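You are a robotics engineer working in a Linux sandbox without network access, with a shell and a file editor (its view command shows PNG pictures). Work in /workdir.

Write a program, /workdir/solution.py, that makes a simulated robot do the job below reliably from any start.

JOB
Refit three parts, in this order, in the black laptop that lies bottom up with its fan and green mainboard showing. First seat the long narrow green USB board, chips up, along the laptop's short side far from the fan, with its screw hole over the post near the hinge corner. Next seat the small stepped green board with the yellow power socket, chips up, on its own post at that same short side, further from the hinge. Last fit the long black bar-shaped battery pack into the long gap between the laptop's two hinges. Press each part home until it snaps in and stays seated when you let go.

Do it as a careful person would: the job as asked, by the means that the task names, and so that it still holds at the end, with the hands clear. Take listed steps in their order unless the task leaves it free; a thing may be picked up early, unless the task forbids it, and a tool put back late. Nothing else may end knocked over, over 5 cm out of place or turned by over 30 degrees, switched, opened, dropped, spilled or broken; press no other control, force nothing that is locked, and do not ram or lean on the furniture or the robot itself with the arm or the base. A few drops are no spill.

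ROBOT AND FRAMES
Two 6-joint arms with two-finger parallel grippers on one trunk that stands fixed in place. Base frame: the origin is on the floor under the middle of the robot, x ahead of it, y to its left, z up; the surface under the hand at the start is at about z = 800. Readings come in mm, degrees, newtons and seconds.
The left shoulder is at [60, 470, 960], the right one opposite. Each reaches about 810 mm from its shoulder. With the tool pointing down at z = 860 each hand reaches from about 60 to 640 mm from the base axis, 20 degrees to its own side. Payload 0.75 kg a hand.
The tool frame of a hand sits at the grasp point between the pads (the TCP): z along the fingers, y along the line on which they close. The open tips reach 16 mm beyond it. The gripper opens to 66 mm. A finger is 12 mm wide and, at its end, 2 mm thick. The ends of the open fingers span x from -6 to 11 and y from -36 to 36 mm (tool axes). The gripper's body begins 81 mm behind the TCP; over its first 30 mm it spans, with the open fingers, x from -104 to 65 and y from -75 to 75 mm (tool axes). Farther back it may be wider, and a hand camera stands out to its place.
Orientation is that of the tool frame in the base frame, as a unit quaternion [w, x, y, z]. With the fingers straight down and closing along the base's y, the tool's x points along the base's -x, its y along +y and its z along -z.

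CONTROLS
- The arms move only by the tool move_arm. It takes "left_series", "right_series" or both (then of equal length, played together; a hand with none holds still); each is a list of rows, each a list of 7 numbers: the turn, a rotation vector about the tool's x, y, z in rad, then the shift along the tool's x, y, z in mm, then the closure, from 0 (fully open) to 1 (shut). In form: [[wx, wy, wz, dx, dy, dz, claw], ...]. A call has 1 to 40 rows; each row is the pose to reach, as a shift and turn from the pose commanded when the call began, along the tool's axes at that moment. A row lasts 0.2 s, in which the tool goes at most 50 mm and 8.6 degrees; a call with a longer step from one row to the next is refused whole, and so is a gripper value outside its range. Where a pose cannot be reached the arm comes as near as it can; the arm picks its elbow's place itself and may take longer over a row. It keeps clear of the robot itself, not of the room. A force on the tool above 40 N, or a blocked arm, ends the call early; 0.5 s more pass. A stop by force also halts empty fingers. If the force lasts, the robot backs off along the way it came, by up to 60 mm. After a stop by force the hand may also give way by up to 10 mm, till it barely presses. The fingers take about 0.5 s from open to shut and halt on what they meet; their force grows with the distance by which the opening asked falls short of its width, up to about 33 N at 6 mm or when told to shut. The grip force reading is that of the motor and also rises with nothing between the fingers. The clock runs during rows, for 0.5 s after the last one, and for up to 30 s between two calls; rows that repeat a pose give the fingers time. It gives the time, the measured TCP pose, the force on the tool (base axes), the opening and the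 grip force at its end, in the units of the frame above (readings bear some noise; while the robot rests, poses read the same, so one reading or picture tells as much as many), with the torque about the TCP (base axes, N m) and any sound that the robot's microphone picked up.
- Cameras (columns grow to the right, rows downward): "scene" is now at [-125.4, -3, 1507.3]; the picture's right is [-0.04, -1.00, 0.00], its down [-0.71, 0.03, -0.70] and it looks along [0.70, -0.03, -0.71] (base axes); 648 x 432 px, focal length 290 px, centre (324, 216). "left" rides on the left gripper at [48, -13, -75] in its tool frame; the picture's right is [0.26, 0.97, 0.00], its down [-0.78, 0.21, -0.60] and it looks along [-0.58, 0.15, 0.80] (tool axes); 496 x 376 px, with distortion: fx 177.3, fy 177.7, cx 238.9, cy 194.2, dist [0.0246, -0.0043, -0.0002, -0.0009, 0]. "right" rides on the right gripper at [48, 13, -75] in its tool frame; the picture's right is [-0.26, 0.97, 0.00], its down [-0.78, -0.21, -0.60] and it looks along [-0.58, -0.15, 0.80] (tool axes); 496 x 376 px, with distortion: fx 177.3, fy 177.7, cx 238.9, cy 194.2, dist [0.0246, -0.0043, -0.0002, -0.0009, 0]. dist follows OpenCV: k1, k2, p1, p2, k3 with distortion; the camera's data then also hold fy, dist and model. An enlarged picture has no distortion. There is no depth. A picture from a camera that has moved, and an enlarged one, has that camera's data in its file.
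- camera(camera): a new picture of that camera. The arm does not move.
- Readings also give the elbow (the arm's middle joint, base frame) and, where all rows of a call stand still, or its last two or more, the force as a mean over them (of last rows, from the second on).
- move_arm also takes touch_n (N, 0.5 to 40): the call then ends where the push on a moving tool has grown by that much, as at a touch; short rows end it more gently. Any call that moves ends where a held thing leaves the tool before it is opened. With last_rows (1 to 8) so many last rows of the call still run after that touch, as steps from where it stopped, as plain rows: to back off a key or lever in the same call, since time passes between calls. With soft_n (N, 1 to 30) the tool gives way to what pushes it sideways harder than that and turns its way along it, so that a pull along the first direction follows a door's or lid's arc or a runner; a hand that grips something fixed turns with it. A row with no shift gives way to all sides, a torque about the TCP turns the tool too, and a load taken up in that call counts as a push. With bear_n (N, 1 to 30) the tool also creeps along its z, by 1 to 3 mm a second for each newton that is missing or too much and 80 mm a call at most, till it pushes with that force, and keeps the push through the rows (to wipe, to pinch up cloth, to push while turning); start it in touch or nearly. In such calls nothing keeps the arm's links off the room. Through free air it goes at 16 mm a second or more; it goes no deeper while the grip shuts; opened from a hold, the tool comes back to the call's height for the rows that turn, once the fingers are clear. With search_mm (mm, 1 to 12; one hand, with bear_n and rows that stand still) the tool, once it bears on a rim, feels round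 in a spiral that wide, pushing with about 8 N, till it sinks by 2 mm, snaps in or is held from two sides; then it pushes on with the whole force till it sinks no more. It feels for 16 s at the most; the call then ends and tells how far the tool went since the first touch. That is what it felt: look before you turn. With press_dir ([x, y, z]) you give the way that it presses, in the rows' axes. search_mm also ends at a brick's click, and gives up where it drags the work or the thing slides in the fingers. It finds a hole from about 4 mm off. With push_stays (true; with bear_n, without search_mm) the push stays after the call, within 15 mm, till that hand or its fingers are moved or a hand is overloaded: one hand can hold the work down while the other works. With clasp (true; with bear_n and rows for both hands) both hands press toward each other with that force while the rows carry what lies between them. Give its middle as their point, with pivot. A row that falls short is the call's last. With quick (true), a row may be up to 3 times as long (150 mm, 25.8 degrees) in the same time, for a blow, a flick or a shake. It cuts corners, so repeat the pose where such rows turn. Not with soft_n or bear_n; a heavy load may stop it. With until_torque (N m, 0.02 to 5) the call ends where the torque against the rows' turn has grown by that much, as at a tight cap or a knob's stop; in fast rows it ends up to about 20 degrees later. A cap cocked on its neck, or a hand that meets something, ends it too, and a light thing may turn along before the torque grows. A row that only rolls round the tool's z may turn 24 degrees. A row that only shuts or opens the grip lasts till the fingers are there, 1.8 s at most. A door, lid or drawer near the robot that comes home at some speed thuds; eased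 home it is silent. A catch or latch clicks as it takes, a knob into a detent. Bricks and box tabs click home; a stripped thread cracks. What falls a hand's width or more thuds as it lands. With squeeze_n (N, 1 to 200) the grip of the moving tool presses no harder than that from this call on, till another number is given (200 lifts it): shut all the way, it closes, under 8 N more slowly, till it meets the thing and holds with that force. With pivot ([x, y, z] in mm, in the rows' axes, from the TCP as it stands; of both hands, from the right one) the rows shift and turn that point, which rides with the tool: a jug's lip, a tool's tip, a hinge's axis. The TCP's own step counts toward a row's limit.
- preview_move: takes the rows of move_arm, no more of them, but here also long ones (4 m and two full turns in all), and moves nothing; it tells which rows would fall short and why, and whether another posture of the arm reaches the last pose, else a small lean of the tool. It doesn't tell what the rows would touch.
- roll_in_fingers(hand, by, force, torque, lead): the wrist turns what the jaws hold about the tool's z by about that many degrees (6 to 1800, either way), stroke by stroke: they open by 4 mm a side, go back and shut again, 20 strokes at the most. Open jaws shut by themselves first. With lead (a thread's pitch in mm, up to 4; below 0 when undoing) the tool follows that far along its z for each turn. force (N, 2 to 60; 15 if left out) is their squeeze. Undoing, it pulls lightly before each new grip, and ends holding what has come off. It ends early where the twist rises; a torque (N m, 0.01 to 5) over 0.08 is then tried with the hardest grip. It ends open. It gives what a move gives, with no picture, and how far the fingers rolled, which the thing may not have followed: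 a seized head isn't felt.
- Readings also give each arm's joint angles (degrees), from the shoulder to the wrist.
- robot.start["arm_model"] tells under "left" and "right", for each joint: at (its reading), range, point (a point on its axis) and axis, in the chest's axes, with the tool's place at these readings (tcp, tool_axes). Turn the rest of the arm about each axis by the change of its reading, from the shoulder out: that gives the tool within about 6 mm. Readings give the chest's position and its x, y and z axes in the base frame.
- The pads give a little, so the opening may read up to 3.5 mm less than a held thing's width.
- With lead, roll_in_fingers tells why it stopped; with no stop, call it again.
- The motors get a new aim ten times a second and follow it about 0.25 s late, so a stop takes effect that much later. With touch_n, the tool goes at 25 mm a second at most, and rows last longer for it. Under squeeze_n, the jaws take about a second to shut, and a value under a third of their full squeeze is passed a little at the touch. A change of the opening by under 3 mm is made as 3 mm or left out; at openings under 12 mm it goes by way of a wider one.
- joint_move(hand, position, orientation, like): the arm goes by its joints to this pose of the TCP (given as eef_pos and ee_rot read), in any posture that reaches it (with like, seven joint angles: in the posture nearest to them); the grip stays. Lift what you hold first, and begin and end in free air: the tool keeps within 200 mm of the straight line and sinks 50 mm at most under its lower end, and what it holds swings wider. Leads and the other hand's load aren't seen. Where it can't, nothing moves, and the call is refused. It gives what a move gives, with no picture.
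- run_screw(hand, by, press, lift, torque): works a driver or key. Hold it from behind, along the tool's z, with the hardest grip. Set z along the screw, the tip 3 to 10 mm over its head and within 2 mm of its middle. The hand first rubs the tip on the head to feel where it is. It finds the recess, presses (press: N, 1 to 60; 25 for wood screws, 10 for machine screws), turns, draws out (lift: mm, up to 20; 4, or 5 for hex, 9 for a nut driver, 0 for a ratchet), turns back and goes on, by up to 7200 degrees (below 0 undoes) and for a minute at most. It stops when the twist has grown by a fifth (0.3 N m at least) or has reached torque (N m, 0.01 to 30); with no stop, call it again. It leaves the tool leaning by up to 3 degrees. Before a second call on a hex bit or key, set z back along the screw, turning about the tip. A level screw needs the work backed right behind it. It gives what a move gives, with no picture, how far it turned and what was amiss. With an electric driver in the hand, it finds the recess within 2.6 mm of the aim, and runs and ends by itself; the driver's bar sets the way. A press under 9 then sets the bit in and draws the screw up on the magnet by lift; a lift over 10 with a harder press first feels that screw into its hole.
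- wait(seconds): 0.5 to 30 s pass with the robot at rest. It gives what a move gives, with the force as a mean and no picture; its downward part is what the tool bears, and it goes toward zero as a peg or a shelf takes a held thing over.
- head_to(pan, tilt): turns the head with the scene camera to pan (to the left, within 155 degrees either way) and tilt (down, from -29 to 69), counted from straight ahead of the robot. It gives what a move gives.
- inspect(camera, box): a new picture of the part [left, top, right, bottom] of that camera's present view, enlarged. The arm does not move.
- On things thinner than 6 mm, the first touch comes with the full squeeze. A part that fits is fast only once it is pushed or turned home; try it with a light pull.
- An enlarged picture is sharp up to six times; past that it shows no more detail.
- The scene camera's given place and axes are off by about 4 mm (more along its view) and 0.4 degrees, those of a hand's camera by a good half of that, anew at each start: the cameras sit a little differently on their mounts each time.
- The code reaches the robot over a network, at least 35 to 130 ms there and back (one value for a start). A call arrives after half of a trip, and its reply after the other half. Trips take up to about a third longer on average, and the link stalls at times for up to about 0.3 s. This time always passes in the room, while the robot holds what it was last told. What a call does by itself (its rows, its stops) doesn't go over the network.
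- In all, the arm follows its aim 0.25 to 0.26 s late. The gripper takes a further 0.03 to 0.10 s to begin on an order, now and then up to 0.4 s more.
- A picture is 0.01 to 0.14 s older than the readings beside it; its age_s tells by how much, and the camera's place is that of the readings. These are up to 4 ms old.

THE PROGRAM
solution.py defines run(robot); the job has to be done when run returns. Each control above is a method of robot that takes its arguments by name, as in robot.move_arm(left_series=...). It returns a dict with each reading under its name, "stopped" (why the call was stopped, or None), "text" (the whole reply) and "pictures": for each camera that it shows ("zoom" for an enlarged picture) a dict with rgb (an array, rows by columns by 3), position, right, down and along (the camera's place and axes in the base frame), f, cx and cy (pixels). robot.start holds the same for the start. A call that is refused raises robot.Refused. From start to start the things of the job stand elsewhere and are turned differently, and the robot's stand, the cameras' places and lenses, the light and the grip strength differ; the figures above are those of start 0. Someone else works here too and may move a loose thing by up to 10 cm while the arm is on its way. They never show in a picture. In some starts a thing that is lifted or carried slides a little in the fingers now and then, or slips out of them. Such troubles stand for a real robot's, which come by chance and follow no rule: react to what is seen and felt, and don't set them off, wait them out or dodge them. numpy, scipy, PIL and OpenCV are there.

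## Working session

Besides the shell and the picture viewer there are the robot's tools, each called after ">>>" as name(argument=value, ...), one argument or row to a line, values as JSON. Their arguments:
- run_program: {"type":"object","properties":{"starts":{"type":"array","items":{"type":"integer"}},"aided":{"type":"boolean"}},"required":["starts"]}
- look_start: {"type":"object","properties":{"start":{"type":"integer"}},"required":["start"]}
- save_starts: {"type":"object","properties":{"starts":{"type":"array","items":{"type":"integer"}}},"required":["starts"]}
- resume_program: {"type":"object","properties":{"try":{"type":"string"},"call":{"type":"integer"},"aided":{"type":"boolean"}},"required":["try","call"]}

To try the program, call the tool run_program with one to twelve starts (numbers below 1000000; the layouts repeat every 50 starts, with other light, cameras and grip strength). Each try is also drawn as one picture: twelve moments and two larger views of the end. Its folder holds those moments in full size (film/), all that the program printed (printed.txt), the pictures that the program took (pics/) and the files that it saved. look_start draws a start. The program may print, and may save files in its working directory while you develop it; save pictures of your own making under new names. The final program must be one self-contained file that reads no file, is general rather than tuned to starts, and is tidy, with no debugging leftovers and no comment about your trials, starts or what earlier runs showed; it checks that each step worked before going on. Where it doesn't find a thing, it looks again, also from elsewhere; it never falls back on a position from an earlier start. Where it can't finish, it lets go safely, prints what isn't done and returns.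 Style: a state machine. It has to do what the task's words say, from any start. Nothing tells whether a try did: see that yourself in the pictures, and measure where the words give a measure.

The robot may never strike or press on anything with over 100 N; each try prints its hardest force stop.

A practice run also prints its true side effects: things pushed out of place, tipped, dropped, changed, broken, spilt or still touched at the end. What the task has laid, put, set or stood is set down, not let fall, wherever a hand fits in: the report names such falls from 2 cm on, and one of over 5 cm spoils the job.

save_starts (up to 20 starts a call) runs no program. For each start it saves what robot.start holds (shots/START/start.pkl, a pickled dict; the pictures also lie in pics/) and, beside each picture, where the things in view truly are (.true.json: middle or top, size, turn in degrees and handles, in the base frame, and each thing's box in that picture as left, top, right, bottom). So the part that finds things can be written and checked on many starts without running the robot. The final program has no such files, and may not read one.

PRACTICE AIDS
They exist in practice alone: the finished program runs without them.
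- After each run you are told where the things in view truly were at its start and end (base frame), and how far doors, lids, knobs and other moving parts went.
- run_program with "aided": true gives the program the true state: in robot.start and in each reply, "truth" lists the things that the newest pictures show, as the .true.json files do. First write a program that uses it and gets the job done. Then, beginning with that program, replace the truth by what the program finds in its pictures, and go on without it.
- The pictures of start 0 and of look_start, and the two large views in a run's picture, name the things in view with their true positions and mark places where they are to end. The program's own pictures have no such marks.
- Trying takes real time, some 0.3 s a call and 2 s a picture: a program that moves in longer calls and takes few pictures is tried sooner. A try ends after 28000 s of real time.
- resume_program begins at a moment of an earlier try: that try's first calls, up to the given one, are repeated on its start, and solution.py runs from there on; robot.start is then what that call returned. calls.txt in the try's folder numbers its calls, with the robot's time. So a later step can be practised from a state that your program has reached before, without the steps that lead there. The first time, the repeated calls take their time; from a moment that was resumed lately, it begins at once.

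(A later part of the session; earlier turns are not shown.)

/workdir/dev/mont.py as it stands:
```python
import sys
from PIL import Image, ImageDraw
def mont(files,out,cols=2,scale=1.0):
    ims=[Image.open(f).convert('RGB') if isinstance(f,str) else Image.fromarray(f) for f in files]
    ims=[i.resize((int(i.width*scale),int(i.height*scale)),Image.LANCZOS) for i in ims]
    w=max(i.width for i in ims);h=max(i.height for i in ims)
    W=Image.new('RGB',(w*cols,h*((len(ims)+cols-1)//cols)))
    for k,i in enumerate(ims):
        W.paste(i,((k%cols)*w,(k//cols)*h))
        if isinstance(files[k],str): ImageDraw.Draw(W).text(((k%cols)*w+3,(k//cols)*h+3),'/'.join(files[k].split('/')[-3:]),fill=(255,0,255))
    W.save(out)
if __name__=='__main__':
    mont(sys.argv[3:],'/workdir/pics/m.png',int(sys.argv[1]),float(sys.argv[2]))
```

View /workdir/pics/m.png

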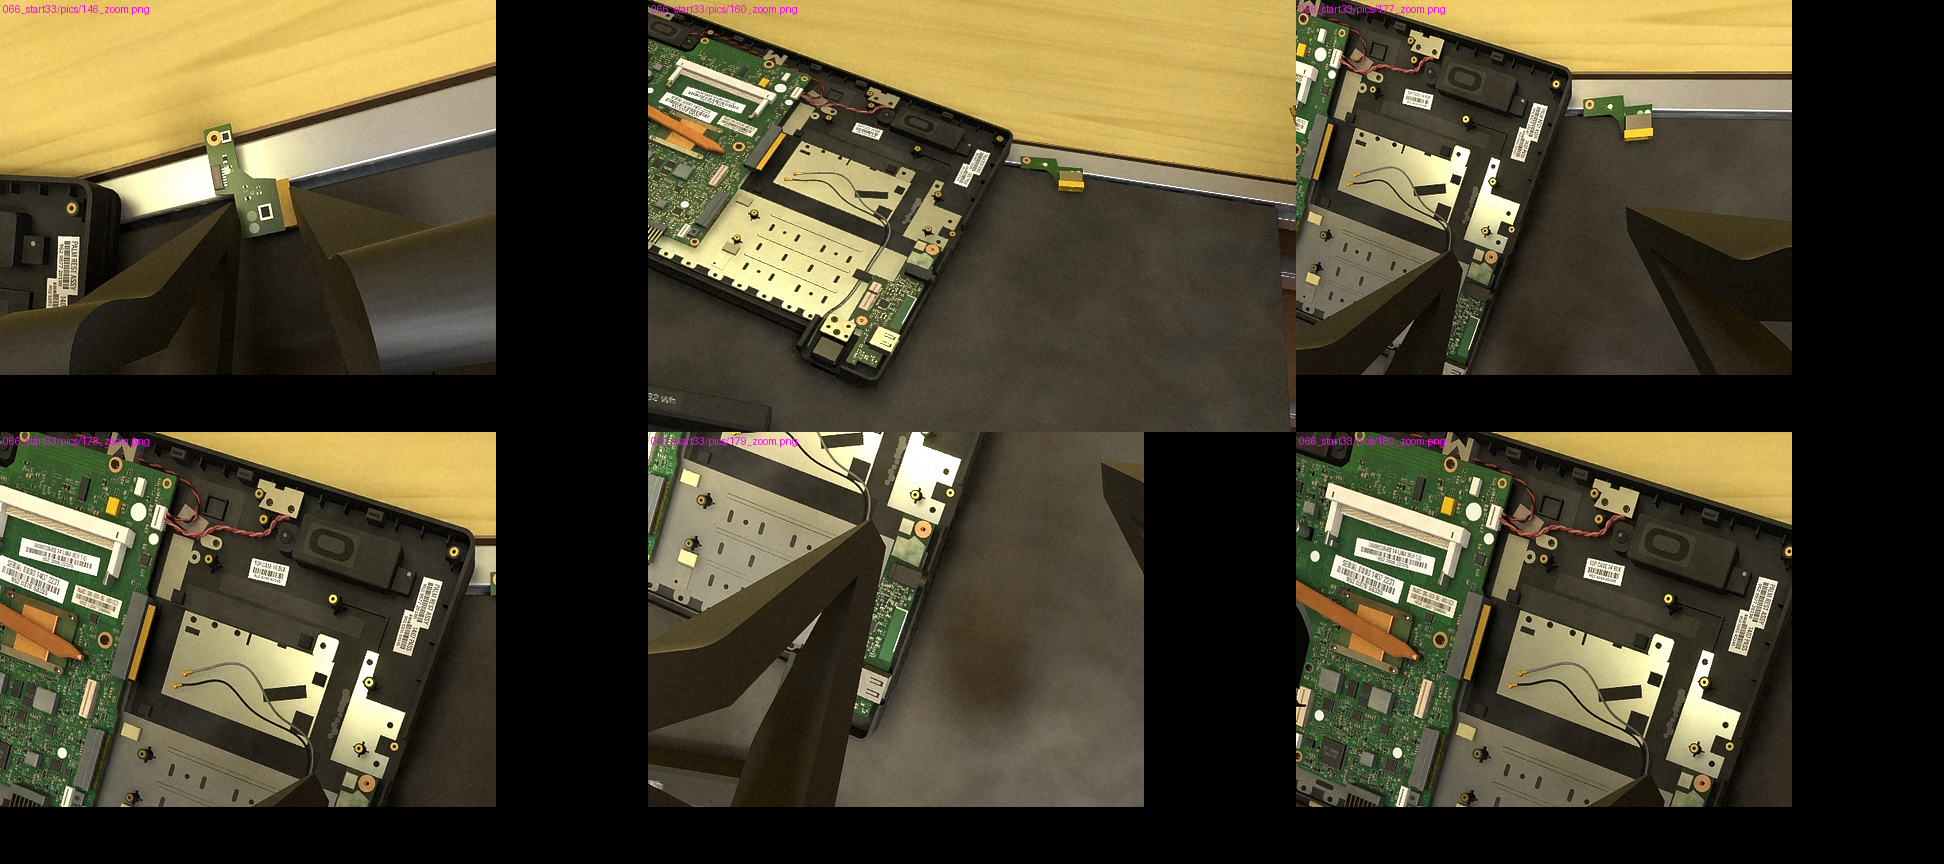

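```bash
cd /workdir && cat src/b_shapes.py src/c_vision.py
```

```text
# ---------------------------------------------------------------- drawings
# A shape is (kind, tone against its surroundings, height, numbers). Paths run anticlockwise round what has that tone.
# Laptop: origin under its middle, x away from the hinges, y toward the fan. The parts' axes are those of the laptop
# once they are seated; the origin lies under a board's screw hole and under the middle of the battery's bar.

TABS = (109.4, 92.4, 76.4, 58.5, 40.5, 25.5, 11.5, -5.5, -22.4, -42.4, -60.4, -78.4, -96.4, -111.4)
LAPTOP_SHAPES = [
    # metal plates with their holes, slots and tape
    ("path", "light", 10.1, -87.2, -146, -87.2, -164.4, -15.1, -164.4, -15.1, -131),
    ("path", "light", 10.1, -15.15, -125, -15.2, -30),
    ("path", "light", 10.1, 44.8, -109, 44.8, -38.2, 0.6, -38.2, 0.65, -118),
    ("path", "light", 10.1, 18, -122.35, 44.8, -122.35),
    ("path", "light", 10.2, 46, -142.8, 55.85, -142.3, 55.85, -136.1, -0.3, -136.15, -0.3, -164.35, 10.9, -164.35,
     10.9, -156.35, 19.7, -156.35, 19.7, -164.35, 33.85, -164.35, 33.85, -146),
    ("path", "light", 10.2, 46, -121.35, 55.85, -121.3, 55.85, -110.15, 46, -110.1),
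    *[("disc", "dark", 10.3, x, y, 1.5)
      for x, y in ((25.8, -159.25), (5.8, -159.25), (50.75, -139.2), (50.75, -114.25))],
    *[("box", "dark", 10.05, x - 3.3, x + 3.3, y - 1.2, y + 1.2)
      for x in (-35.25, -53.7, -72.2) for y in (-56.4, -75.35, -94.35, -113.3)],
    *[("disc", "dark", 10.2, x, y, 1.25) for x in (-35.2, -72.2) for y in (-65.9, -103.8)],
    ("box", "dark", 10.1, -83.2, -80.4, 40.65, 52.35),
    ("box", "dark", 10.6, 31.65, 38.2, -121.3, -115.1),
    ("box", "dark", 11.2, -48.15, -40.2, -133.25, -121.35),
    ("path", "dark", 10.2, 16.8, -97.8, 24.25, -114.45, 30, -111.9, 22.1, -94.25),
    # the row of tabs along the battery gap
    *[("disc", "dark", 10.4, -88.25, y, 1.45) for y in TABS],
    *[("path", "light", 10.5, -90.8, y + 2.5, -90.8, y - 2.5) for y in TABS],
    *[("path", "light", 10.05, -85.3, a - 5, -85.3, b + 5) for a, b in zip(TABS, TABS[1:])],
    # stickers, hinge plate, posts
    ("loop", "light", 9.7, 96.4, -150.3, 79.8, -151.15, 79.6, -146.9, 59.35, -147.95, 59.85, -157.5, 73.9, -156.8,
     74.1, -161.05, 96.9, -159.85),
    ("loop", "light", 9.8, 79.8, -64.65, 69.85, -65.5, 71.65, -85.75, 81.55, -84.9),
    ("box", "light", 17.15, -99.6, -84.5, -141.85, -123.4),
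    ("disc", "light", 11.3, -6.25, -151.25, 1.3),
    *[("disc", "light", z, x, y, 1.95) for x, y, z in (
        (-78.15, -142.35, 12.5), (-101.15, -156.35, 12.5), (-4.75, -159.25, 12.5), (9.8, -149.75, 14.4),
        (16.8, -164.75, 10.25), (40.75, -143.85, 14.4), (70.75, -115.2, 16.9))],
    # mainboard and fan
    *[("disc", "light", 13.7, *disc) for disc in (
        (-44.85, 55.05, 2.85), (-47.8, 3.55, 2.85), (81.4, -2.35, 4.45), (34.45, 80.55, 2.85), (-70.8, 62, 3.1),
        (-22.4, 68.05, 3.05), (16.15, -3.4, 4.3), (-72.75, -18.4, 2.85))],
    *[("box", "light", 15.35, *box) for box in (
        (-66.45, -58.3, 61.7, 66.2), (-71.6, -62.95, -10.05, -5.95), (-25.4, -5.2, -6.9, -2))],
    ("loop", "light", 13.8, 39.2, 68.5, 27.2, 68.85, 25.9, 25.65, 37.7, 25.15),
    ("loop", "light", 13.8, 51.1, 58.45, 41.5, 57.8, 44.85, 10.65, 54.35, 11.3),
    ("box", "light", 13.7, 28.35, 37.85, -7, 21.25),
    ("disc", "dark", 18.8, -33.5, 110.95, 23.55),
]
USB_SHAPES = [
    ("disc", "light", 1.0, 0, 0, 3.45), ("disc", "dark", 1.0, 0, 0, 1.1),
    ("disc", "light", 1.0, 73.5, -16.85, 4.25), ("disc", "dark", 1.0, 73.5, -16.85, 1.05),
    ("box", "light", 1.75, 68.5, 75.65, -11.85, -5.65),
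    ("path", "light", 1.1, 57, -20.95, 66.15, -20.9, 69, -13.8, 66.15, -11.75, 66.1, -5.7, 55.7, -5.75),
    ("loop", "light", 1.0, -0.8, 4.95, -4.15, 6.6, -4.2, 3.3),
    ("box", "light", 2.75, 7.35, 21.15, 0, 6.05), ("box", "light", 2.75, 23, 30.45, 0, 6.05),
    ("path", "light", 1.0, 10, -23.7, 32.4, -23.65, 32.4, -17),
    ("path", "light", 1.0, 31.6, -17, 31.6, -22.8, 10, -22.85),
    ("box", "light", 5.5, -16, -1.85, -26.65, -12.15),
    ("box", "light", 1.8, -25.8, -22.6, -15.1, -12.9), ("box", "light", 1.8, -22.7, -21.35, -18.5, -16.25),
    ("box", "light", 1.55, -18.7, -16.45, -8.5, -6.65),
    ("path", "green", 0.8, 57, -22.1, 78.3, -22, 78.3, -4.55, 37.25, -4.65, 37.15, 8.25, -5.6, 8.1, -5.6, -3.85,
     -32, -3.95, -32.05, -10.15, -28.1, -10.25, -28.05, -22.2, -18, -22.2),
    ("path", "green", 0.8, 0, -24.1, 44, -24.1),
]
JACK_SHAPES = [
    ("disc", "light", 5.35, 0, 0, 2.85), ("disc", "dark", 5.35, 0, 0, 1.1),
    ("disc", "light", 5.3, -31.5, -8.5, 1.95), ("disc", "light", 5.3, -36, -8.5, 1.95),
    ("disc", "light", 5.4, -13.1, -2.5, 1.45),
    ("box", "light", 6.05, -34, -28.5, -16.15, -11.45), ("box", "dark", 6.4, -33.15, -29.35, -15.3, -12.25),
    ("box", "light", 6.25, -3.05, 1.1, -6.45, -2.85),
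    ("box", "brown", 6.8, -19.2, -10.6, -0.2, 2.75),
    ("box", "warm", 5.8, -38.05, -20.9, -24.1, -19.4),
    ("path", "green", 5.15, -19.8, -18.85, -18, -11.45, -13, -7, 4.05, -7, 4.05, 3.75, -21.1, 3.7, -22.05, -3.35,
     -39.05, -3.4, -38.95, -18.7),
]
BATTERY_SHAPES = [
    # the outlines of the words on the label
    ("disc", "light", 18.1, -0.95, 17.25, 1.75),
    *[("path", "light", 18.1, *path) for path in (
        (1.65, 54.35, -2.7, 56.1), (-2.65, 50.2, -2.65, 30.8), (0.75, 31, 0.7, 46.5), (-2.2, 30.75, 0.2, 30.6),
        (1.7, 26.75, -2.7, 26.7, -2.75, 23.7), (-2.6, 12.2, 0.2, 12.2), (-2.7, 10.2, -2.7, 7.2),
        (1.6, -2.8, -2.65, -4.7), (-2.6, -5.7, 1.65, -7.5),
        (-2.7, -9, -2.65, -21.75, -1.55, -22.55, 1, -22.55, 1.8, -21.5, 1.75, -10), (0.7, -24.35, -2.6, -24.3),
        (-2.6, -36.55, 0.2, -36.55), (-2.65, -39, -2.7, -45.2), (1.85, -45, 1.85, -39), (1.65, -46.65, -2.6, -48.05),
        (-2.6, -55.8, 0.2, -55.8))],
    # the slots of the plug
    *[("path", "dark", 10.8, 20.3, y - 0.5, 24.7, y - 0.5) for y in np.linspace(3.9, 22.05, 8)],
    *[("path", "dark", 10.8, 24.7, y + 0.5, 20.3, y + 0.5) for y in np.linspace(3.9, 22.05, 8)],
]


# ---------------------------------------------------------------- seeing

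TONES = {"light": (0, 1), "dark": (0, -1), "green": (1, 1), "brown": (1, -1), "warm": (2, 1)}   # plane, sign


def trace(kind, numbers, spacing):
    """Points and outward normals along the border of a flat shape."""
    if kind == "disc":
        x, y, radius = numbers
        turns = np.linspace(0, 2 * np.pi, max(8, int(2 * np.pi * radius / spacing)), endpoint=False)
        normals = np.c_[np.cos(turns), np.sin(turns)]
        return normals * radius + (x, y), normals
    if kind == "box":
        x0, x1, y0, y1 = numbers
        numbers = (x0, y0, x1, y0, x1, y1, x0, y1)
    knots = np.reshape(numbers, (-1, 2)).astype(float)
    if kind != "path":
        knots = np.vstack([knots, knots[0]])
    points, normals = [], []
    for a, b in zip(knots, knots[1:]):
        length = np.linalg.norm(b - a)
        count = max(1, round(length / spacing))
        points.append(a + np.outer((np.arange(count) + 1) / (count + 1), b - a))
        normals.append(np.tile(np.array([b[1] - a[1], a[0] - b[0]]) / length, (count, 1)))
    return np.vstack(points), np.vstack(normals)


class Model:
    """A drawing as points on its edges."""

    def __init__(self, shapes, spacing):
        rows = np.array([(*point, z, *normal, 0, *TONES[tone]) for kind, tone, z, *numbers in shapes
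                         for point, normal in zip(*trace(kind, numbers, spacing))])
        self.points, self.normals = rows[:, :3], rows[:, 3:6]
        self.tangents = np.cross((0, 0, 1), self.normals)
        self.channel, self.sign = rows[:, 6].astype(int), rows[:, 7]
        self.centre = self.points.mean(axis=0)
        self.radius = np.linalg.norm(self.points - self.centre, axis=1).max()


class Fingers:
    """The outline of the open fingertips as the hand's camera sees it, in tool axes."""

    def __init__(self, opening):
        y = opening / 2
        lines = np.array([[(9.97, y + 6.92, 4), (7.5, y + 1.89, 16)], [(7.5, y, 16), (-2.5, y, 16)],
                          [(-2.5, y, 16), (-9.26, y + 1.8, -4)]])
        lines = np.vstack([lines, lines[:, ::-1] * (1, -1, 1)])
        share = np.linspace(0.05, 0.95, 24)[:, None]
        self.points = np.vstack([a + share * (b - a) for a, b in lines])
        self.tangents = np.repeat([(b - a) / np.linalg.norm(b - a) for a, b in lines], len(share), axis=0)
        self.channel, self.sign = np.zeros(len(self.points), int), -np.ones(len(self.points))
        self.centre = self.points.mean(axis=0)


def camera_frame(data):
    axes = np.transpose([data["right"], data["down"], data["along"]])
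    return pose(data["position"], Rotation.from_matrix(axes).as_matrix())


class Picture:
    """An enlarged picture as planes of brightness, greenness and warmth, with a mask of what may be used."""

    def __init__(self, data):
        self.camera = camera_frame(data)
        self.f, self.centre = data["f"], np.array([data["cx"], data["cy"]]) - 0.5
        red, green, blue = cv2.split(cv2.GaussianBlur(data["rgb"].astype(np.float32), (0, 0), 0.6))
        grey = 0.3 * red + 0.55 * green + 0.15 * blue + 15
        self.planes = cv2.merge([grey, 2.5 * (green - red), red - blue])
        self.mask = np.zeros(grey.shape, np.uint8)
        self.mask[3:-3, 3:-3] = 1

    def pixels(self, points):
        """Of points in the camera's frame."""
        return points[..., :2] / np.maximum(points[..., 2:], 1.0) * self.f + self.centre

    def hide(self, points):
        """Mask the hull of points in the base frame."""
        pixels = np.clip(self.pixels(apply(inv(self.camera), points)), -2e4, 2e4)
        cv2.fillConvexPoly(self.mask, cv2.convexHull(pixels.astype(np.int32)), 0)

    def shows(self, pixels):
        u, v = np.round(pixels).astype(int).T
        rows, columns = self.mask.shape
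        return self.mask[np.clip(v, 0, rows - 1), np.clip(u, 0, columns - 1)] > 0


def edges(picture, model, place, reach):
    """Look across each visible edge of the model, at place in the camera's frame, for the picture's edge."""
    points = apply(place, model.points)
    pixels = picture.pixels(points)
    seen = np.flatnonzero(picture.shows(pixels) & (points[:, 2] > 20))
    if len(seen) < 40:
        return None
    points, pixels = points[seen], pixels[seen]
    along = picture.pixels(points + 0.1 * model.tangents[seen] @ place[:3, :3].T) - pixels
    along /= np.linalg.norm(along, axis=1)[:, None]
    across = np.c_[-along[:, 1], along[:, 0]]
    steps = np.arange(-reach - 2, reach + 2.01, 0.5)
    profile = 0
    for shift in (-0.8, 0, 0.8):
        grid = ((pixels + shift * along)[:, None] + steps[:, None] * across[:, None]).astype(np.float32)
        profile += cv2.remap(picture.planes, grid, None, cv2.INTER_LINEAR, borderMode=cv2.BORDER_REPLICATE)
    index, channel = np.arange(len(seen)), model.channel[seen]
    profile /= profile[..., :1].mean(axis=1, keepdims=True)
    slopes = (profile[:, :-4] + profile[:, 1:-3] - profile[:, 3:-1] - profile[:, 4:]) / 2
    slope = slopes[index, :, channel] * model.sign[seen, None]
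    slope += 0.4 * np.abs(slopes[..., 0]) * (channel[:, None] > 0)     # a colour edge may be lighter on either side
    steps = steps[3:-3]
    left, middle, right = slope[:, :-2], slope[:, 1:-1], slope[:, 2:]
    peaks = (middle >= left) & (middle > right) & (middle > 0)
    merit = peaks * np.sqrt(np.abs(middle)) * np.exp(-(steps / reach) ** 2)
    best = merit.argmax(axis=1)
    a, b, c = left[index, best], middle[index, best], right[index, best]
    offset = steps[best] + 0.25 * np.clip((c - a) / np.maximum(2 * b - a - c, 1e-6), -1, 1)
    return seen, pixels + offset[:, None] * across, across, b * peaks[index, best]


def refine(picture, model, place, spread, prior=None, reaches=(6, 4, 3, 2, 2)):
    """Fit a model's place to the picture's edges; gives the share of its visible edges that match, and the place.

    spread (three mm, three degrees, in the model's axes) tells how far it is likely to be from prior.
    """
    stiffness = 1 / np.r_[spread[:3], np.radians(spread[3:])] ** 2
    pivot, view = pose(model.centre), inv(picture.camera)
    prior, place = view @ (place if prior is None else prior), view @ place
    for reach in reaches:
        found = edges(picture, model, place, reach)
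        if found is None:
            return 0.0, picture.camera @ place
        seen, targets, across, strength = found
        trust = strength ** 2 / (strength ** 2 + 0.01)
        for scale in (reach / 2, reach / 3, reach / 4):
            points = apply(place, model.points[seen])
            miss = ((targets - picture.pixels(points)) * across).sum(axis=1)
            pull = np.c_[across, -(across * points[:, :2]).sum(axis=1) / points[:, 2]] * picture.f / points[:, 2:]
            pull = pull @ place[:3, :3]
            jacobian = np.c_[pull, np.cross(model.points[seen] - model.centre, pull)]
            weight = trust / (1 + (miss / scale) ** 2) ** 2 / (2 * scale) ** 2
            back = inv(place @ pivot) @ prior @ pivot
            step = np.linalg.solve(jacobian.T * weight @ jacobian + np.diag(stiffness),
                                   jacobian.T @ (weight * miss) + stiffness * np.r_[back[:3, 3], rotvec(back)])
            place = place @ pivot @ pose(step[:3], rot(step[3:])) @ inv(pivot)
    return np.sum(trust * (np.abs(miss) < 1.0)) / (len(seen) + 5), picture.camera @ place


def edge_directions(picture, plane, half, grain):
    """Unit gradients of the picture as it would look laid flat on a plane (in the camera's frame)."""
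    grid = np.array([[grain, 0, -half * grain], [0, grain, -half * grain], [0, 0, 0], [0, 0, 1]])
    lens = np.array([[picture.f, 0, picture.centre[0]], [0, picture.f, picture.centre[1]], [0, 0, 1]])
    warp, size = lens @ (plane @ grid)[:3], (2 * half + 1,) * 2
    smooth = cv2.GaussianBlur(picture.planes, (0, 0), max(0.3, 0.45 * grain * picture.f / max(plane[2, 3], 60)))
    top = cv2.warpPerspective(smooth, warp, size, flags=cv2.INTER_LINEAR | cv2.WARP_INVERSE_MAP,
                              borderMode=cv2.BORDER_REPLICATE)
    column, row = np.meshgrid(*[np.arange(size[0])] * 2)
    valid = cv2.warpPerspective(picture.mask, warp, size, flags=cv2.WARP_INVERSE_MAP)
    valid = cv2.erode(valid * (warp[2, 0] * column + warp[2, 1] * row + warp[2, 2] > 20), None)
    level = 8 * cv2.blur(top[..., 0], (5, 5))[..., None]
    dx, dy = cv2.Sobel(top, cv2.CV_32F, 1, 0) / level, cv2.Sobel(top, cv2.CV_32F, 0, 1) / level
    scale = valid[..., None] / np.sqrt(dx * dx + dy * dy + 0.06 ** 2)
    return dx * scale, dy * scale


def search(picture, model, place, span, turn, grain, keep=3):
    """The likeliest places within span (mm) and turn (degrees) of a place, in its plane."""
    plane = place @ pose(model.centre)
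    reach = int(span / grain)
    half = reach + int(1.2 * model.radius / grain) + 4
    dx, dy = edge_directions(picture, inv(picture.camera) @ plane, half, grain)
    eye = (inv(plane) @ picture.camera)[:3, 3]
    matches, results = {}, []
    for yaw in np.linspace(-turn, turn, 2 * int(np.radians(turn) * model.radius / grain / 2.5 + 1) + 1):
        turned = flat(0, 0, 0, yaw)
        points, normals = apply(turned, model.points - model.centre), apply(turned, model.normals)
        points = eye + (points - eye) * eye[2] / (eye[2] - points[:, 2:])
        cells = np.clip(np.round(points[:, :2] / grain).astype(int) + half - reach, 0, 2 * (half - reach))
        sectors = np.round(np.arctan2(normals[:, 1], normals[:, 0]) * 8 / np.pi + 8 * (model.sign > 0)) % 16
        total = np.zeros((2 * reach + 1,) * 2, np.float32)
        for (u, v), key in zip(cells, zip(sectors * np.pi / 8, model.channel)):
            if key not in matches:
                match = np.maximum(dx[..., key[1]] * np.cos(key[0]) + dy[..., key[1]] * np.sin(key[0]), 0) ** 3
                match = match.astype(np.float32) + cv2.dilate(match.astype(np.float32), None)
                matches[key] = match - 0.7 * cv2.blur(match, (15, 15))
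            total += matches[key][v:v + 2 * reach + 1, u:u + 2 * reach + 1]
        for _ in range(keep):
            _, score, _, (u, v) = cv2.minMaxLoc(total)
            results.append((score, (u - reach) * grain, (v - reach) * grain, yaw))
            cv2.circle(total, (u, v), 4, -1e6, -1)
    best = []
    for _, x, y, yaw in sorted(results, reverse=True):
        if len(best) < keep and all(np.hypot(x - a, y - b) > 4 * grain or 20 < abs(yaw - c) < 340 for a, b, c in best):
            best.append((x, y, yaw))
    return [plane @ flat(x, y, 0, yaw) @ pose(-model.centre) for x, y, yaw in best]
```

```bash
cd /workdir && cat dev/ends.py; python3 dev/ends.py 066 5 1 31 32 34 35 36 37 38 39; ls src; cat src/x_debug.py
```

```text
import sys,glob,json,os,numpy as np
sys.path.insert(0,'/workdir/dev')
from mont import mont
def pairs(d):
    fs=sorted(glob.glob(d+'/pics/*_zoom.png')); out=[]
    n=[int(os.path.basename(f)[:3]) for f in fs]
    z=[json.load(open(f[:-4]+'.json'))['position'][2] for f in fs]
    for i in range(len(fs)-1):
        if n[i+1]==n[i]+1 and z[i]<1000 and z[i+1]<1000: out.append((fs[i],fs[i+1]))
    return out
if __name__=='__main__':
    run=sys.argv[1]; k=int(sys.argv[2]); w=int(sys.argv[3]); fl=[]
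    for s in sys.argv[4:]:
        p=pairs(f'/workdir/runs/{run}_start{s}'); print(s,[os.path.basename(a[0])[:3] for a in p]); fl.append(p[k][w])
    mont(fl,'/workdir/pics/m.png',3 if len(fl)<7 else 4,1.0 if len(fl)<7 else .75)
31 ['060', '067', '087', '138', '141', '161', '222']
32 ['065', '072', '087', '138', '143', '157', '206']
34 ['062', '069', '082', '132', '140', '155', '217']
35 ['056', '063', '082', '133', '138', '154', '218']
36 ['073', '077', '094', '215', '219', '232', '300']
37 ['063', '069', '089', '126', '135', '148', '207']
38 ['063', '068', '089', '132', '135', '149', '205']
39 ['107', '117', '131', '221', '224', '239', '285']
a_head.py
b_shapes.py
c_vision.py
d_arm.py
e_job.py
exp1.py
exp2.py
exp3.py
exp4.py
exp5.py
exp6.py
x_cant.py
x_debug.py
x_drop.py
x_edge.py
x_jack.py
x_mk.sh
x_off.py
x_press.py
x_resume.py
x_wall.py


import pickle, time, builtins
np.set_printoptions(suppress=True, precision=2, linewidth=200)
_log=open('log.txt','w',buffering=1); FITS=[]; NPIC=[0]; TNOW=[0]
def dbg(*a): builtins.print(*a,file=_log)
def print(*a): builtins.print(*a); dbg('>>>',*a)
def six(T): return np.r_[T[:3,3],np.degrees(rotvec(T))].round(2)
def _wrap(cls,name,after=None,before=None):
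    f=getattr(cls,name)
    def g(self,*a,**k):
        if before: before(self,*a,**k)
        r=f(self,*a,**k)
        if after: after(self,r,*a,**k)
        return r
    g.__name__=name; setattr(cls,name,g)
def _pic(self,r,data): self.rgb=data['rgb']; NPIC[0]+=1; self.n=NPIC[0]; self.im=None
_wrap(Picture,'__init__',_pic)
def _call(self,r,control,**k):
    TNOW[0]=r.get('t',TNOW[0])
    o=[l for l in r['text'].split('\n') if not l.startswith(('left_','chest ','head pan','right_','t:','right joints','left joints','stops so'))] if control=='move_arm' else []
    if o or r.get('heard') or r.get('stopped'): dbg('   !!',TNOW[0],control,o,r.get('heard'),r.get('stopped'))
_wrap(Link,'__call__',_call)
def draw(picture, model, place, im=None, k=1):
    if im is None: im = cv2.resize((255*(picture.rgb/255)**.7*(.6+.4*picture.mask[...,None])).astype(np.uint8), None, fx=k, fy=k, interpolation=cv2.INTER_CUBIC)
    place=inv(picture.camera)@place
    f = edges(picture, model, place, 2)
    if f is None: return im
    seen, targets, across, strength = f
    px = picture.pixels(apply(place, model.points[seen])); miss = np.linalg.norm(targets - px, axis=1)
    for p, m, s in zip(px, miss, strength):
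        u,v=np.round((p+.5)*k-.5).astype(int)
        im[max(v-(k>1),0):v+1,max(u-(k>1),0):u+1]=((0,255,255) if m<1 and s>.05 else (255,0,0))
    return im
_refine=refine; LAST=[]
def refine(picture,model,*a,**k):
    r=_refine(picture,model,*a,**k); LAST.append(r); return r
_find=Thing.match; SH={}
def _f(self,picture,guess,*a,**k):
    LAST.clear(); t=time.time()
    try:
        share,place=_find(self,picture,guess,*a,**k); return share,place
    finally:
        SH[self.name]='%.2f'%share+('*%d'%len(LAST) if len(LAST)>1 else '')
        if share!=LAST[0][0] or share<.65: dbg('      search',self.name,picture.n,'%.2f>%.2f'%(LAST[0][0],share),len(LAST),'off',six(inv(guess)@place),'%.1fs'%(time.time()-t))
        picture.im=draw(picture,self.model,place,picture.im); cv2.putText(picture.im,str(picture.n),(4,30),0,.5,(255,0,255),1)
        cv2.imwrite('v%03d.jpg'%picture.n,picture.im[...,::-1],[1,90])
        FITS.append((picture.n,self.name,share,inv(picture.camera)@place,picture.f,picture.centre,np.packbits(picture.mask)))
Thing.match=_f
for _s in 'prepare survey approach grasp carry land release inspect press next_part recover finish lay_down seek plan topple roll_back drag'.split():
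    if hasattr(Job,_s): _wrap(Job,_s,before=lambda self,_s=_s: dbg('==',_s,TNOW[0],self.todo[0].name if self.todo else ''))
_wrap(Job,'spot',lambda self,r,thing,*a: dbg('spot',thing.name,NPIC[0],six(self.surveyed[thing]) if r else None,SH.get(thing.name)))
_wrap(Job,'plan',lambda self,r: r.__name__=='approach' and dbg('plan',self.arm.side,'lean %d'%round(np.degrees(np.arccos(-self.grasp_pose[2,2]))),self.relayed,[round(self.arm.bend(f@self.grasp_pose)) for f in (self.place,self.seat)]))
def _sg(self,r,**k):
    A=self.arm; dbg(NPIC[0],'g',SH[self.part.name],(apply(inv(self.place)@A.pose,TOE)-apply(self.grasp_pose,TOE)).round(1),six(inv(r[0])@A.pose)[3:].round(1),'F',A.force,A.opening)
_wrap(Job,'sight_grasp',_sg)
def _sb(self,r,*a,**k):
    A=self.arm; e=inv(self.seat)@self.place; c=self.part.hulls[0].mean(0)
    dbg(NPIC[0],'s',SH[self.part.name],SH['laptop'],(apply(e,c)-c).round(1),six(e)[3:].round(1),'toe',apply(inv(self.place)@A.pose,TOE).round(1),'F',A.force,A.opening)
_wrap(Job,'sight_seat',_sb); _wrap(Job,'sight_lying',_sb)
_wrap(Arm,'lean_on',lambda self,r,aim,force: dbg('   push',round(np.linalg.norm(force)),'F',self.force,apply(self.pose,TOE).round(1)))
_wrap(Arm,'calibrate',lambda self,r: dbg('cal',self.side,r,'%.2f'%LAST[-1][0],six(LAST[-1][1])))
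_wrap(Job,'choose_cant',lambda self,r,seat: dbg('cant',six(r)[3:5].round(),'bend',round(self.arm.bend(seat@r@inv(self.held))),'now',np.degrees(self.arm.joints).round()))
_wrap(Job,'choose_tip',lambda self,r: dbg('tip',round(heading(r)),'lean',round(np.degrees(np.arccos(-r[2,2]))),'bend',round(self.arm.bend(self.place@r))))
_wrap(Job,'grasp',before=lambda self: dbg('grasp_pose',six(self.grasp_pose@tilt(180,0))[3:].round(),'bend',round(self.arm.bend(self.place@self.grasp_pose))))
_run=run
def run(robot):
    try: _run(robot)
    finally: pickle.dump(FITS,open('fits.pkl','wb')); dbg('end',TNOW[0])
```

View /workdir/pics/m.png

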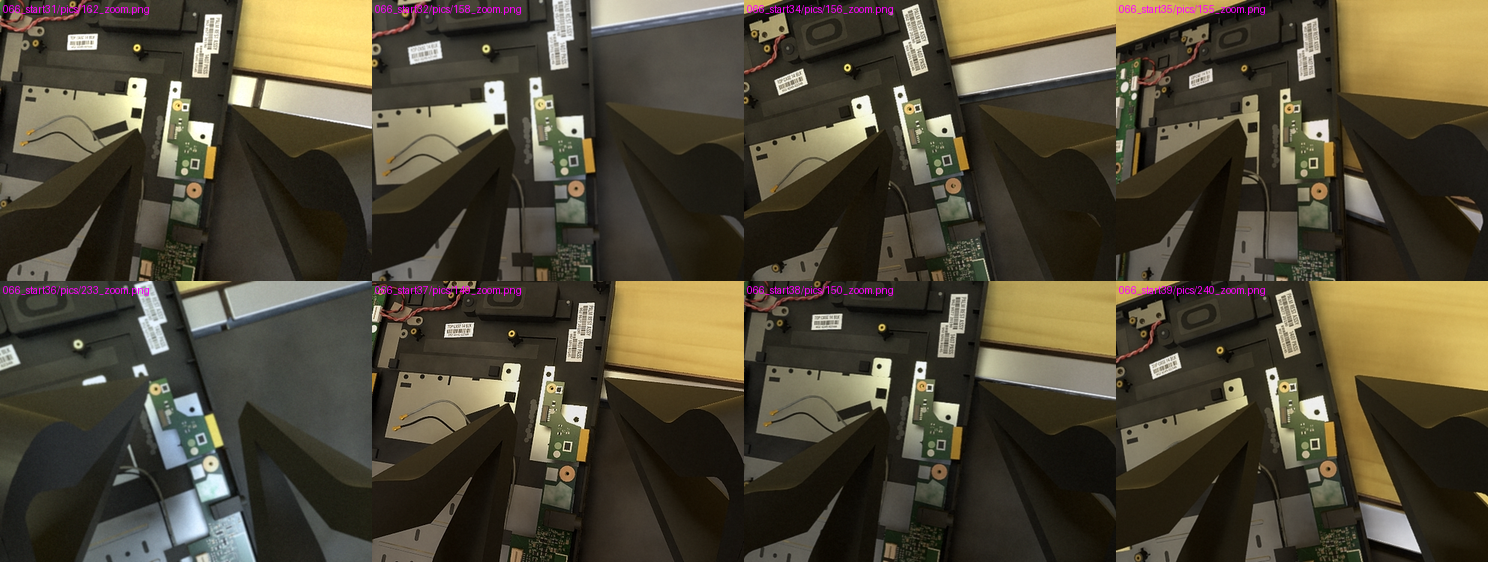

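```bash
cd /workdir && ./mk src/x_debug.py && cat src/x_jack.py src/x_drop.py src/x_resume.py; cat pp ss
```

```text
_init=Job.__init__
def _i(self,robot): _init(self,robot); self.todo=self.todo[1:2]
Job.__init__=_i
PARTS[:]=PARTS[1:]
_land=Job.land; _n={}; _rng=[]
def land(self):
    if not _rng: _rng.append(np.random.default_rng(int(self.surveyed[LAPTOP][0,3]*100)))
    n=_n[self.part.name]=_n.get(self.part.name,-1)+1
    if n>=2: return _land(self)
    self.cant=None; goal,_,_=self.sight_seat(); r=_rng[0]
    o=np.r_[r.normal(0,(6,2)[n],2),r.uniform(8,22),r.normal(0,(2,.7)[n])]
    if self.part is PARTS[0]: o[1]=abs(o[1])-2
    dbg('DROP',o.round())
    c=pose(self.part.model.centre)
    self.arm.settle(self.seat@c@flat(*o)@inv(c)@inv(self.held))
    self.arm.grip(self.part.opening); self.arm.grip(0)
    raise Trouble('dropped')
Job.land=land
Job.ATTEMPTS=6

def run(robot):
    first=pickle.load(open('/workdir/shots/%d/start.pkl'%START,'rb'))
    now=robot.start
    class R:
        Refused=robot.Refused; start=first
        def __getattr__(self,n): return getattr(robot,n)
    job=Job(R())
    r=robot.wait(seconds=0.5)
    for arm in job.arms.values():
        arm.note(r); arm.aim=arm.joints.copy(); arm.closure=1.0 if arm.opening<21 else 1-arm.opening/66
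    state=setup(job)
    job.prepare=state
    job.run()
#!/bin/bash
r=$1; w=$2; shift; shift
for s in "$@"; do echo "# $s: $(./lg $r $s | awk -v w="== press.*$w" '$0~w{p=1} /== next_part/{p=0} p' | grep -E " s |^tip|push|>>>" | sed 's/ F \[.*//; s/^[0-9]* s [^ ]* [^ ]*//; s/push /p/' | tr '\n' '|')"; done
#!/bin/bash
r=$1; shift
for s in "$@"; do echo "#### $s"; ./lg $r $s | awk '/heard/{print "   snap"; next} /OFFSET|DROP|>>>|^plan|^tip|^end/{print; next} /^grasp_pose/{gp=$0} /^cant/{c=$0} /== release/{print "   rel("n"):",last,c; next} /== (carry|lay_down)/{if(ng)print "   grasp("ng"):",last,gp; ng=0; next} /== land/{n=0} /== grasp/{ng=0} /== inspect/{ins=1;next} / g /{ng++} / [sg] /{n++; if(ins){print "   lie:",$0; ins=0}; last=$0}' | sed 's/ F \[[^]]*\]//; s/ now .*//; s/land: the right arm was stopped: stopped in row/row/' | cut -c1-135; done
```

>>> run_program(
  starts=[39,32],
)

```text
start 39: the program ran to its end; ended at 537 s after 404 calls; force stops 0; side effects: none; picture: runs/067_start39/film.png
truly, at the start (base frame, mm): opened laptop middle [497.0, 111.0, 814.0], turned -65.0 degrees; laptop battery pack middle [283.0, 150.0, 809.0], turned -90.0 degrees; cooling fan middle [420.0, 198.0, 814.0], turned to -0.0 degrees (shut 0.0, open 360.0); usb board middle [410.0, -149.0, 803.0], turned -90.0 degrees; clock battery middle [475.0, 281.0, 819.0], turned -65.0 degrees; laptop lid middle [505.0, 114.0, 803.0], turned to -0.0 degrees (shut 0.0, open 135.0); power jack board middle [528.0, -142.0, 803.0], turned -90.0 degrees; wireless card middle [612.0, -298.0, 801.0], turned -78.0 degrees
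truly, at the end (base frame, mm): opened laptop middle [497.0, 111.0, 814.0], turned -65.0 degrees; clock battery middle [475.0, 282.0, 819.0], turned -65.0 degrees; wireless card middle [612.0, -298.0, 801.0], turned -78.0 degrees; cooling fan middle [420.0, 199.0, 814.0], turned to -0.0 degrees (shut 0.0, open 360.0); usb board middle [511.0, -49.0, 815.0], turned -65.0 degrees; laptop lid middle [504.0, 115.0, 803.0], turned to -0.0 degrees (shut 0.0, open 135.0); red tester screwdriver middle [750.0, -388.0, 811.0], turned -123.0 degrees; laptop battery pack middle [406.0, 69.0, 816.0], turned -65.0 degrees; nylon spudger middle [557.0, 669.0, 802.0], turned -89.0 degrees; power jack board middle [583.0, -18.0, 814.0], turned -68.0 degrees; dust brush middle [585.0, 675.0, 808.0], turned -86.0 degrees; bottom cover middle [794.0, 481.0, 843.0], turned -165.0 degrees; old laptop middle [781.0, 529.0, 823.0], turned -85.0 degrees
truly, parts that move: cooling fan turns from 0 (shut) to 360 (open) degrees: -0 at the start, -0 to -0 on the way, -0 at the end; laptop lid turns from 0 (shut) to 135 (open) degrees: -0 at the start, -0 to -0 on the way, -0 at the end; right top drawer slides from 0 (shut) to 340 (open) mm: 0 at the start, 0 to 0 on the way, 0 at the end
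carry: the right arm was stopped: stopped in row 6 (right hand): the held thing left the tool; the commanded pose is now the measured one
land: the right arm was stopped: stopped in row 4 (right hand): the held thing left the tool; the commanded pose is now the measured one
the USB board lies loose, 3 mm from its seat
carry: the right arm was stopped: stopped in row 5 (right hand): the held thing left the tool; the commanded pose is now the measured one
the USB board lies loose, 5 mm from its seat
carry: the right arm was stopped: stopped in row 7 (right hand): the held thing left the tool; the commanded pose is now the measured one
carry: the left arm was stopped: stopped in row 8 (left hand): the held thing left the tool; the commanded pose is now the measured one
the battery pack lies loose, 51 mm from its seat
All three parts are seated.

start 32: the program ran to its end; ended at 238 s after 194 calls; force stops 0; side effects: none; picture: runs/067_start32/film.png
truly, at the start (base frame, mm): opened laptop middle [501.0, 135.0, 814.0], turned -93.0 degrees; laptop battery pack middle [333.0, 150.0, 809.0], turned -90.0 degrees; laptop lid middle [510.0, 134.0, 803.0], turned to -0.0 degrees (shut 0.0, open 135.0); cooling fan middle [474.0, 248.0, 814.0], turned to -0.0 degrees (shut 0.0, open 360.0); clock battery middle [561.0, 296.0, 819.0], turned -93.0 degrees; usb board middle [460.0, -149.0, 803.0], turned -90.0 degrees; power jack board middle [578.0, -142.0, 803.0], turned -90.0 degrees
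truly, at the end (base frame, mm): opened laptop middle [501.0, 135.0, 814.0], turned -93.0 degrees; cooling fan middle [473.0, 248.0, 814.0], turned to 0.0 degrees (shut 0.0, open 360.0); clock battery middle [561.0, 296.0, 819.0], turned -93.0 degrees; wireless card middle [662.0, -298.0, 801.0], turned -78.0 degrees; laptop battery pack middle [400.0, 140.0, 816.0], turned -93.0 degrees; laptop lid middle [509.0, 135.0, 803.0], turned to -0.0 degrees (shut 0.0, open 135.0); usb board middle [438.0, -13.0, 815.0], turned -93.0 degrees; power jack board middle [516.0, -19.0, 814.0], turned -92.0 degrees; nylon spudger middle [607.0, 669.0, 802.0], turned -89.0 degrees; red tester screwdriver middle [800.0, -388.0, 811.0], turned -123.0 degrees; dust brush middle [635.0, 675.0, 808.0], turned -86.0 degrees
truly, parts that move: laptop lid turns from 0 (shut) to 135 (open) degrees: -0 at the start, -0 to -0 on the way, -0 at the end; cooling fan turns from 0 (shut) to 360 (open) degrees: -0 at the start, -0 to -0 on the way, 0 at the end; right top drawer slides from 0 (shut) to 340 (open) mm: 0 at the start, 0 to 0 on the way, 0 at the end
All three parts are seated.
```

```bash
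cd /workdir && ./ss 067 39 32
```

```text
#### 39
plan right lean 35 False [86, 61]
   grasp(8): 23 g 0.86 [0.1 -0.1 0.3] [-0.1 0.2 -0.8] 13.7 grasp_pose [-0 -35 -0] bend 86
>>> carry: the right arm was stopped: stopped in row 6 (right hand): the held thing left the tool; the commanded pose is
plan right lean 35 False [84, 61]
   grasp(7): 39 g 0.85 [-0.1 -0.1 -1] [0.2 -0.1 -0.3] 13.8 grasp_pose [-0 -35 -0] bend 84
>>> row 4 (right hand): the held thing left the tool; the commanded pose is
plan right lean 35 False [62, 61]
   lie: 51 s 0.86 0.94*7 [0.8 -3.1 2] [-3.6 -2.5 -0.9] toe [-4.9 -39.8 49.8] 34.0
>>> the usb lies loose, 3 mm from its seat
   grasp(9): 60 g 0.86 [-0.7 -0.1 -0.1] [-0.1 -0.6 -0.9] 13.7 grasp_pose [-0 -35 -0] bend 64
>>> carry: the right arm was stopped: stopped in row 5 (right hand): the held thing left the tool; the commanded pose is
plan right lean 35 False [59, 61]
   lie: 71 s 0.85*4 0.94*7 [1 -4.7 2.5] [-9.5 0 0.6] toe [-6.3 -45.3 39.9] 33.8
>>> the usb lies loose, 5 mm from its seat
   grasp(7): 78 g 0.87 [0 -0.1 -1] [-0.1 -0.4 -0.2] 13.7 grasp_pose [-0 -35 -0] bend 82
   rel(6): 84 s 0.85 0.94 [0.5 0.3 1.6] [-0.4 0.2 -0.1] toe [-9 -19.5 1.6] 13.7 cant [0 0] bend 59
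   lie: 86 s 0.84 0.94 [-0.1 0.1 -0.4] [-0.3 -0.1 -0.1] toe [-6.4 -19.8 31.3] 32.8
tip 0 lean 35 bend 69
   snap
   lie: 90 s 0.82 0.95 [-0 0 -0.2] [-0.6 0.1 -0.1] toe [31.3 -8.8 26] 33.0
plan right lean 35 False [85, 57]
   grasp(8): 99 g 0.82 [0.4 -0.1 -1.7] [-0.5 -0.2 0] 20.2 grasp_pose [-0 -35 -0] bend 87
>>> carry: the right arm was stopped: stopped in row 7 (right hand): the held thing left the tool; the commanded pose is
plan right lean 35 False [37, 54]
   grasp(8): 114 g 0.79 [0.2 -0.3 -0.2] [1.2 0 0.4] 20.0 grasp_pose [-6 -35 2] bend 33
   rel(7): 121 s 0.74*10 0.78*10 [0.5 0.6 4.8] [-0.3 0.2 -0.4] toe [-31.4 -13.8 3.1] 20.0 cant [0 0] bend 65
   lie: 123 s 0.79 0.78*10 [0.1 0.3 0.8] [0.1 -2.8 -1.2] toe [-32.1 -14.7 28] 40.0
tip 1 lean 37 bend 60
   snap
   lie: 127 s 0.77*10 0.80 [0 0.1 -0.3] [-0.5 -0.4 -3.3] toe [-16.2 -10.8 30.2] 40.0
plan left lean 25 False [66, 78]
   grasp(7): 135 g 0.81 [-0.4 0.3 0.7] [-0.4 -0.5 -0] 19.0 grasp_pose [-20 -20 -88] bend 74
>>> carry: the left arm was stopped: stopped in row 8 (left hand): the held thing left the tool; the commanded pose is
plan left lean 25 False [60, 78]
   lie: 142 s 0.85*4 0.84*4 [-34.5 37.8 -6.4] [0.2 2.7 1.2] toe [-3.1 -11 68] 46.3
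>>> the bat lies loose, 51 mm from its seat
   grasp(7): 149 g 0.83 [-0.3 0.7 1] [-0.4 -0.2 0] 19.0 grasp_pose [-20 -20 -88] bend 67
   snap
   rel(6): 155 s 0.85 0.86 [0.5 -0.4 2.4] [-0.3 0.4 0.2] toe [-0.2 -4.3 8.9] 18.8 cant [0 0] bend 83
   lie: 157 s 0.73*10 0.93 [1.8 0 0.2] [-0.2 -4.5 0.4] toe [0.2 -4.8 34.8] 46.2
>>> All three parts are seated.
end 537.1
#### 32
plan right lean 35 False [82, 77]
   grasp(8): 23 g 0.83 [0.3 -0.1 0.9] [-0.5 0.1 -0.6] 13.7 grasp_pose [-0 -35 -0] bend 85
   rel(7): 30 s 0.79 0.92 [0.5 -0.1 1.3] [-0.2 -0.5 -0.3] toe [-8.8 -19.6 3.5] 13.7 cant [0 0] bend 76
   lie: 32 s 0.80 0.92 [0.3 -0 -0.3] [-0.5 0.1 -0.1] toe [-8.5 -19.3 27.5] 32.8
tip 0 lean 35 bend 67
   snap
   lie: 36 s 0.81 0.93 [0 0 -0.3] [-0.7 0.2 -0.1] toe [30.1 -6.3 28.7] 33.1
plan right lean 35 False [79, 57]
   grasp(8): 45 g 0.77*10 [0.3 -0.1 -1.7] [-0.2 -0.3 -0.2] 20.2 grasp_pose [-0 -35 -0] bend 77
   rel(5): 50 s 0.71*10 0.74*10 [0.7 0 4.2] [-0.6 -0.3 -0.2] toe [-31.8 -13.9 1.6] 20.2 cant [0 0] bend 56
   lie: 52 s 0.78 0.79 [0.4 -0.1 1.1] [-0.3 -1.8 0.6] toe [-30.8 -13.2 28.7] 40.0
tip 9 lean 33 bend 62
   snap
   lie: 56 s 0.77*10 0.79 [-0 0 0] [-0.6 -0.4 0.4] toe [-19.7 -9.7 31.6] 40.3
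plan left lean 25 False [78, 102]
   grasp(7): 64 g 0.83 [-0.3 -0.4 0] [-0.3 -0.3 -0.1] 18.7 grasp_pose [-20 -20 -88] bend 82
   snap
   rel(6): 70 s 0.87 0.91 [0.6 0.1 2.2] [-0.3 0.6 0.4] toe [-0.2 -5.3 7.7] 18.7 cant [0 0] bend 100
   lie: 72 s 0.75*10 0.94 [1.6 0.1 0.1] [-0.2 -4.2 0.4] toe [3.1 -6.9 37.2] 46.1
>>> All three parts are seated.
end 238.1
```

```bash
cd /workdir && cat > dev/twist.py <<'E'
import sys,glob,json,re,numpy as np,cv2
sys.path.insert(0,'/tmp'); sys.path.insert(0,'/workdir/dev')
E
cut -c1-60 runs/066_start39/calls.txt | sed -n '160,215p' | tr '\n' ';'; ls runs/066_start39/pics | grep png | tr '\n' ' ' | cut -c1-2500; cat runs/066_start39/pics/224_zoom.json; python3 dev/mont.py 4 1 runs/066_start39/pics/{214,216,221,222,224,225,239,240}_zoom.png
```

```text
160 203.5 s move_arm;161 204.7 s move_arm;162 204.8 s inspect;163 206.1 s move_arm;164 207.3 s move_arm;165 208.5 s move_arm;166 208.6 s inspect;167 209.9 s move_arm;168 210.0 s inspect;169 211.2 s move_arm;170 211.3 s inspect;171 212.6 s move_arm;172 212.7 s inspect;173 215.1 s move_arm;174 215.3 s inspect;175 217.4 s move_arm;176 219.6 s move_arm;177 219.7 s inspect;178 221.6 s move_arm;179 222.8 s move_arm;180 224.0 s move_arm;181 224.1 s inspect;182 225.8 s move_arm;183 225.9 s inspect;184 227.3 s move_arm;185 227.4 s inspect;186 229.0 s move_arm;187 229.1 s inspect;188 230.8 s move_arm;189 230.9 s inspect;190 233.2 s move_arm;191 235.2 s move_arm;192 237.2 s move_arm;193 237.3 s inspect;194 237.5 s inspect;195 239.8 s move_arm;196 239.9 s inspect;197 240.0 s inspect;198 244.1 s move_arm;199 245.3 s move_arm;200 246.5 s move_arm;201 247.7 s move_arm;202 248.9 s move_arm;203 250.3 s move_arm;204 251.8 s move_arm;205 253.2 s move_arm;206 254.6 s move_arm;207 256.7 s move_arm;208 258.7 s move_arm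;209 258.8 s inspect;210 258.9 s inspect;211 260.6 s move_arm;212 262.4 s move_arm;213 270.1 s move_arm;214 275.5 s move_arm;215 276.9 s move_arm;000_left.png 000_right.png 000_scene.png 002_zoom.png 005_zoom.png 007_scene.png 008_zoom.png 009_zoom.png 010_zoom.png 011_zoom.png 012_zoom.png 013_zoom.png 014_zoom.png 015_zoom.png 016_zoom.png 018_zoom.png 019_zoom.png 020_zoom.png 025_zoom.png 028_zoom.png 036_zoom.png 038_zoom.png 041_zoom.png 043_zoom.png 045_zoom.png 047_zoom.png 050_zoom.png 060_scene.png 061_zoom.png 062_zoom.png 063_zoom.png 064_zoom.png 065_zoom.png 066_zoom.png 067_zoom.png 068_zoom.png 073_zoom.png 076_zoom.png 079_zoom.png 081_zoom.png 084_zoom.png 086_zoom.png 088_zoom.png 091_zoom.png 094_zoom.png 098_zoom.png 100_zoom.png 102_zoom.png 107_zoom.png 108_zoom.png 117_zoom.png 118_zoom.png 131_zoom.png 132_zoom.png 138_zoom.png 140_zoom.png 142_zoom.png 148_zoom.png 150_zoom.png 152_zoom.png 154_zoom.png 157_zoom.png 159_zoom.png 161_zoom.png 171_scene.png 172_zoom.png 173_zoom.png 174_zoom.png 175_zoom.png 176_zoom.png 177_zoom.png 182_zoom.png 184_zoom.png 187_zoom.png 192_zoom.png 194_zoom.png 196_zoom.png 198_zoom.png 200_zoom.png 204_zoom.png 208_zoom.png 210_zoom.png 212_zoom.png 215_zoom.png 217_zoom.png 221_zoom.png 222_zoom.png 224_zoom.png 225_zoom.png 239_zoom.png 240_zoom.png 248_zoom.png 250_zoom.png 252_zoom.png 254_zoom.png 256_zoom.png 258_zoom.png 260_zoom.png 263_zoom.png 266_zoom.png 269_zoom.png 271_zoom.png 273_zoom.png 285_zoom.png 286_zoom.png 
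{"position": [557.7, -34.4, 938.6], "right": [0.2207, -0.9566, -0.1906], "down": [-0.9747, -0.2091, -0.0789], "along": [0.0356, 0.2031, -0.9785], "f": 234.2, "cx": 283.3, "cy": 202.2, "age_s": 0.088}Traceback (most recent call last):
  File "/workdir/dev/mont.py", line 13, in <module>
    mont(sys.argv[3:],'/workdir/pics/m.png',int(sys.argv[1]),float(sys.argv[2]))
    ~~~~^^^^^^^^^^^^^^^^^^^^^^^^^^^^^^^^^^^^^^^^^^^^^^^^^^^^^^^^^^^^^^^^^^^^^^^^
  File "/workdir/dev/mont.py", line 4, in mont
    ims=[Image.open(f).convert('RGB') if isinstance(f,str) else Image.fromarray(f) for f in files]
         ~~~~~~~~~~^^^
    fp = builtins.open(filename, "rb")
FileNotFoundError: [Errno 2] No such file or directory: 'runs/066_start39/pics/214_zoom.png'
```

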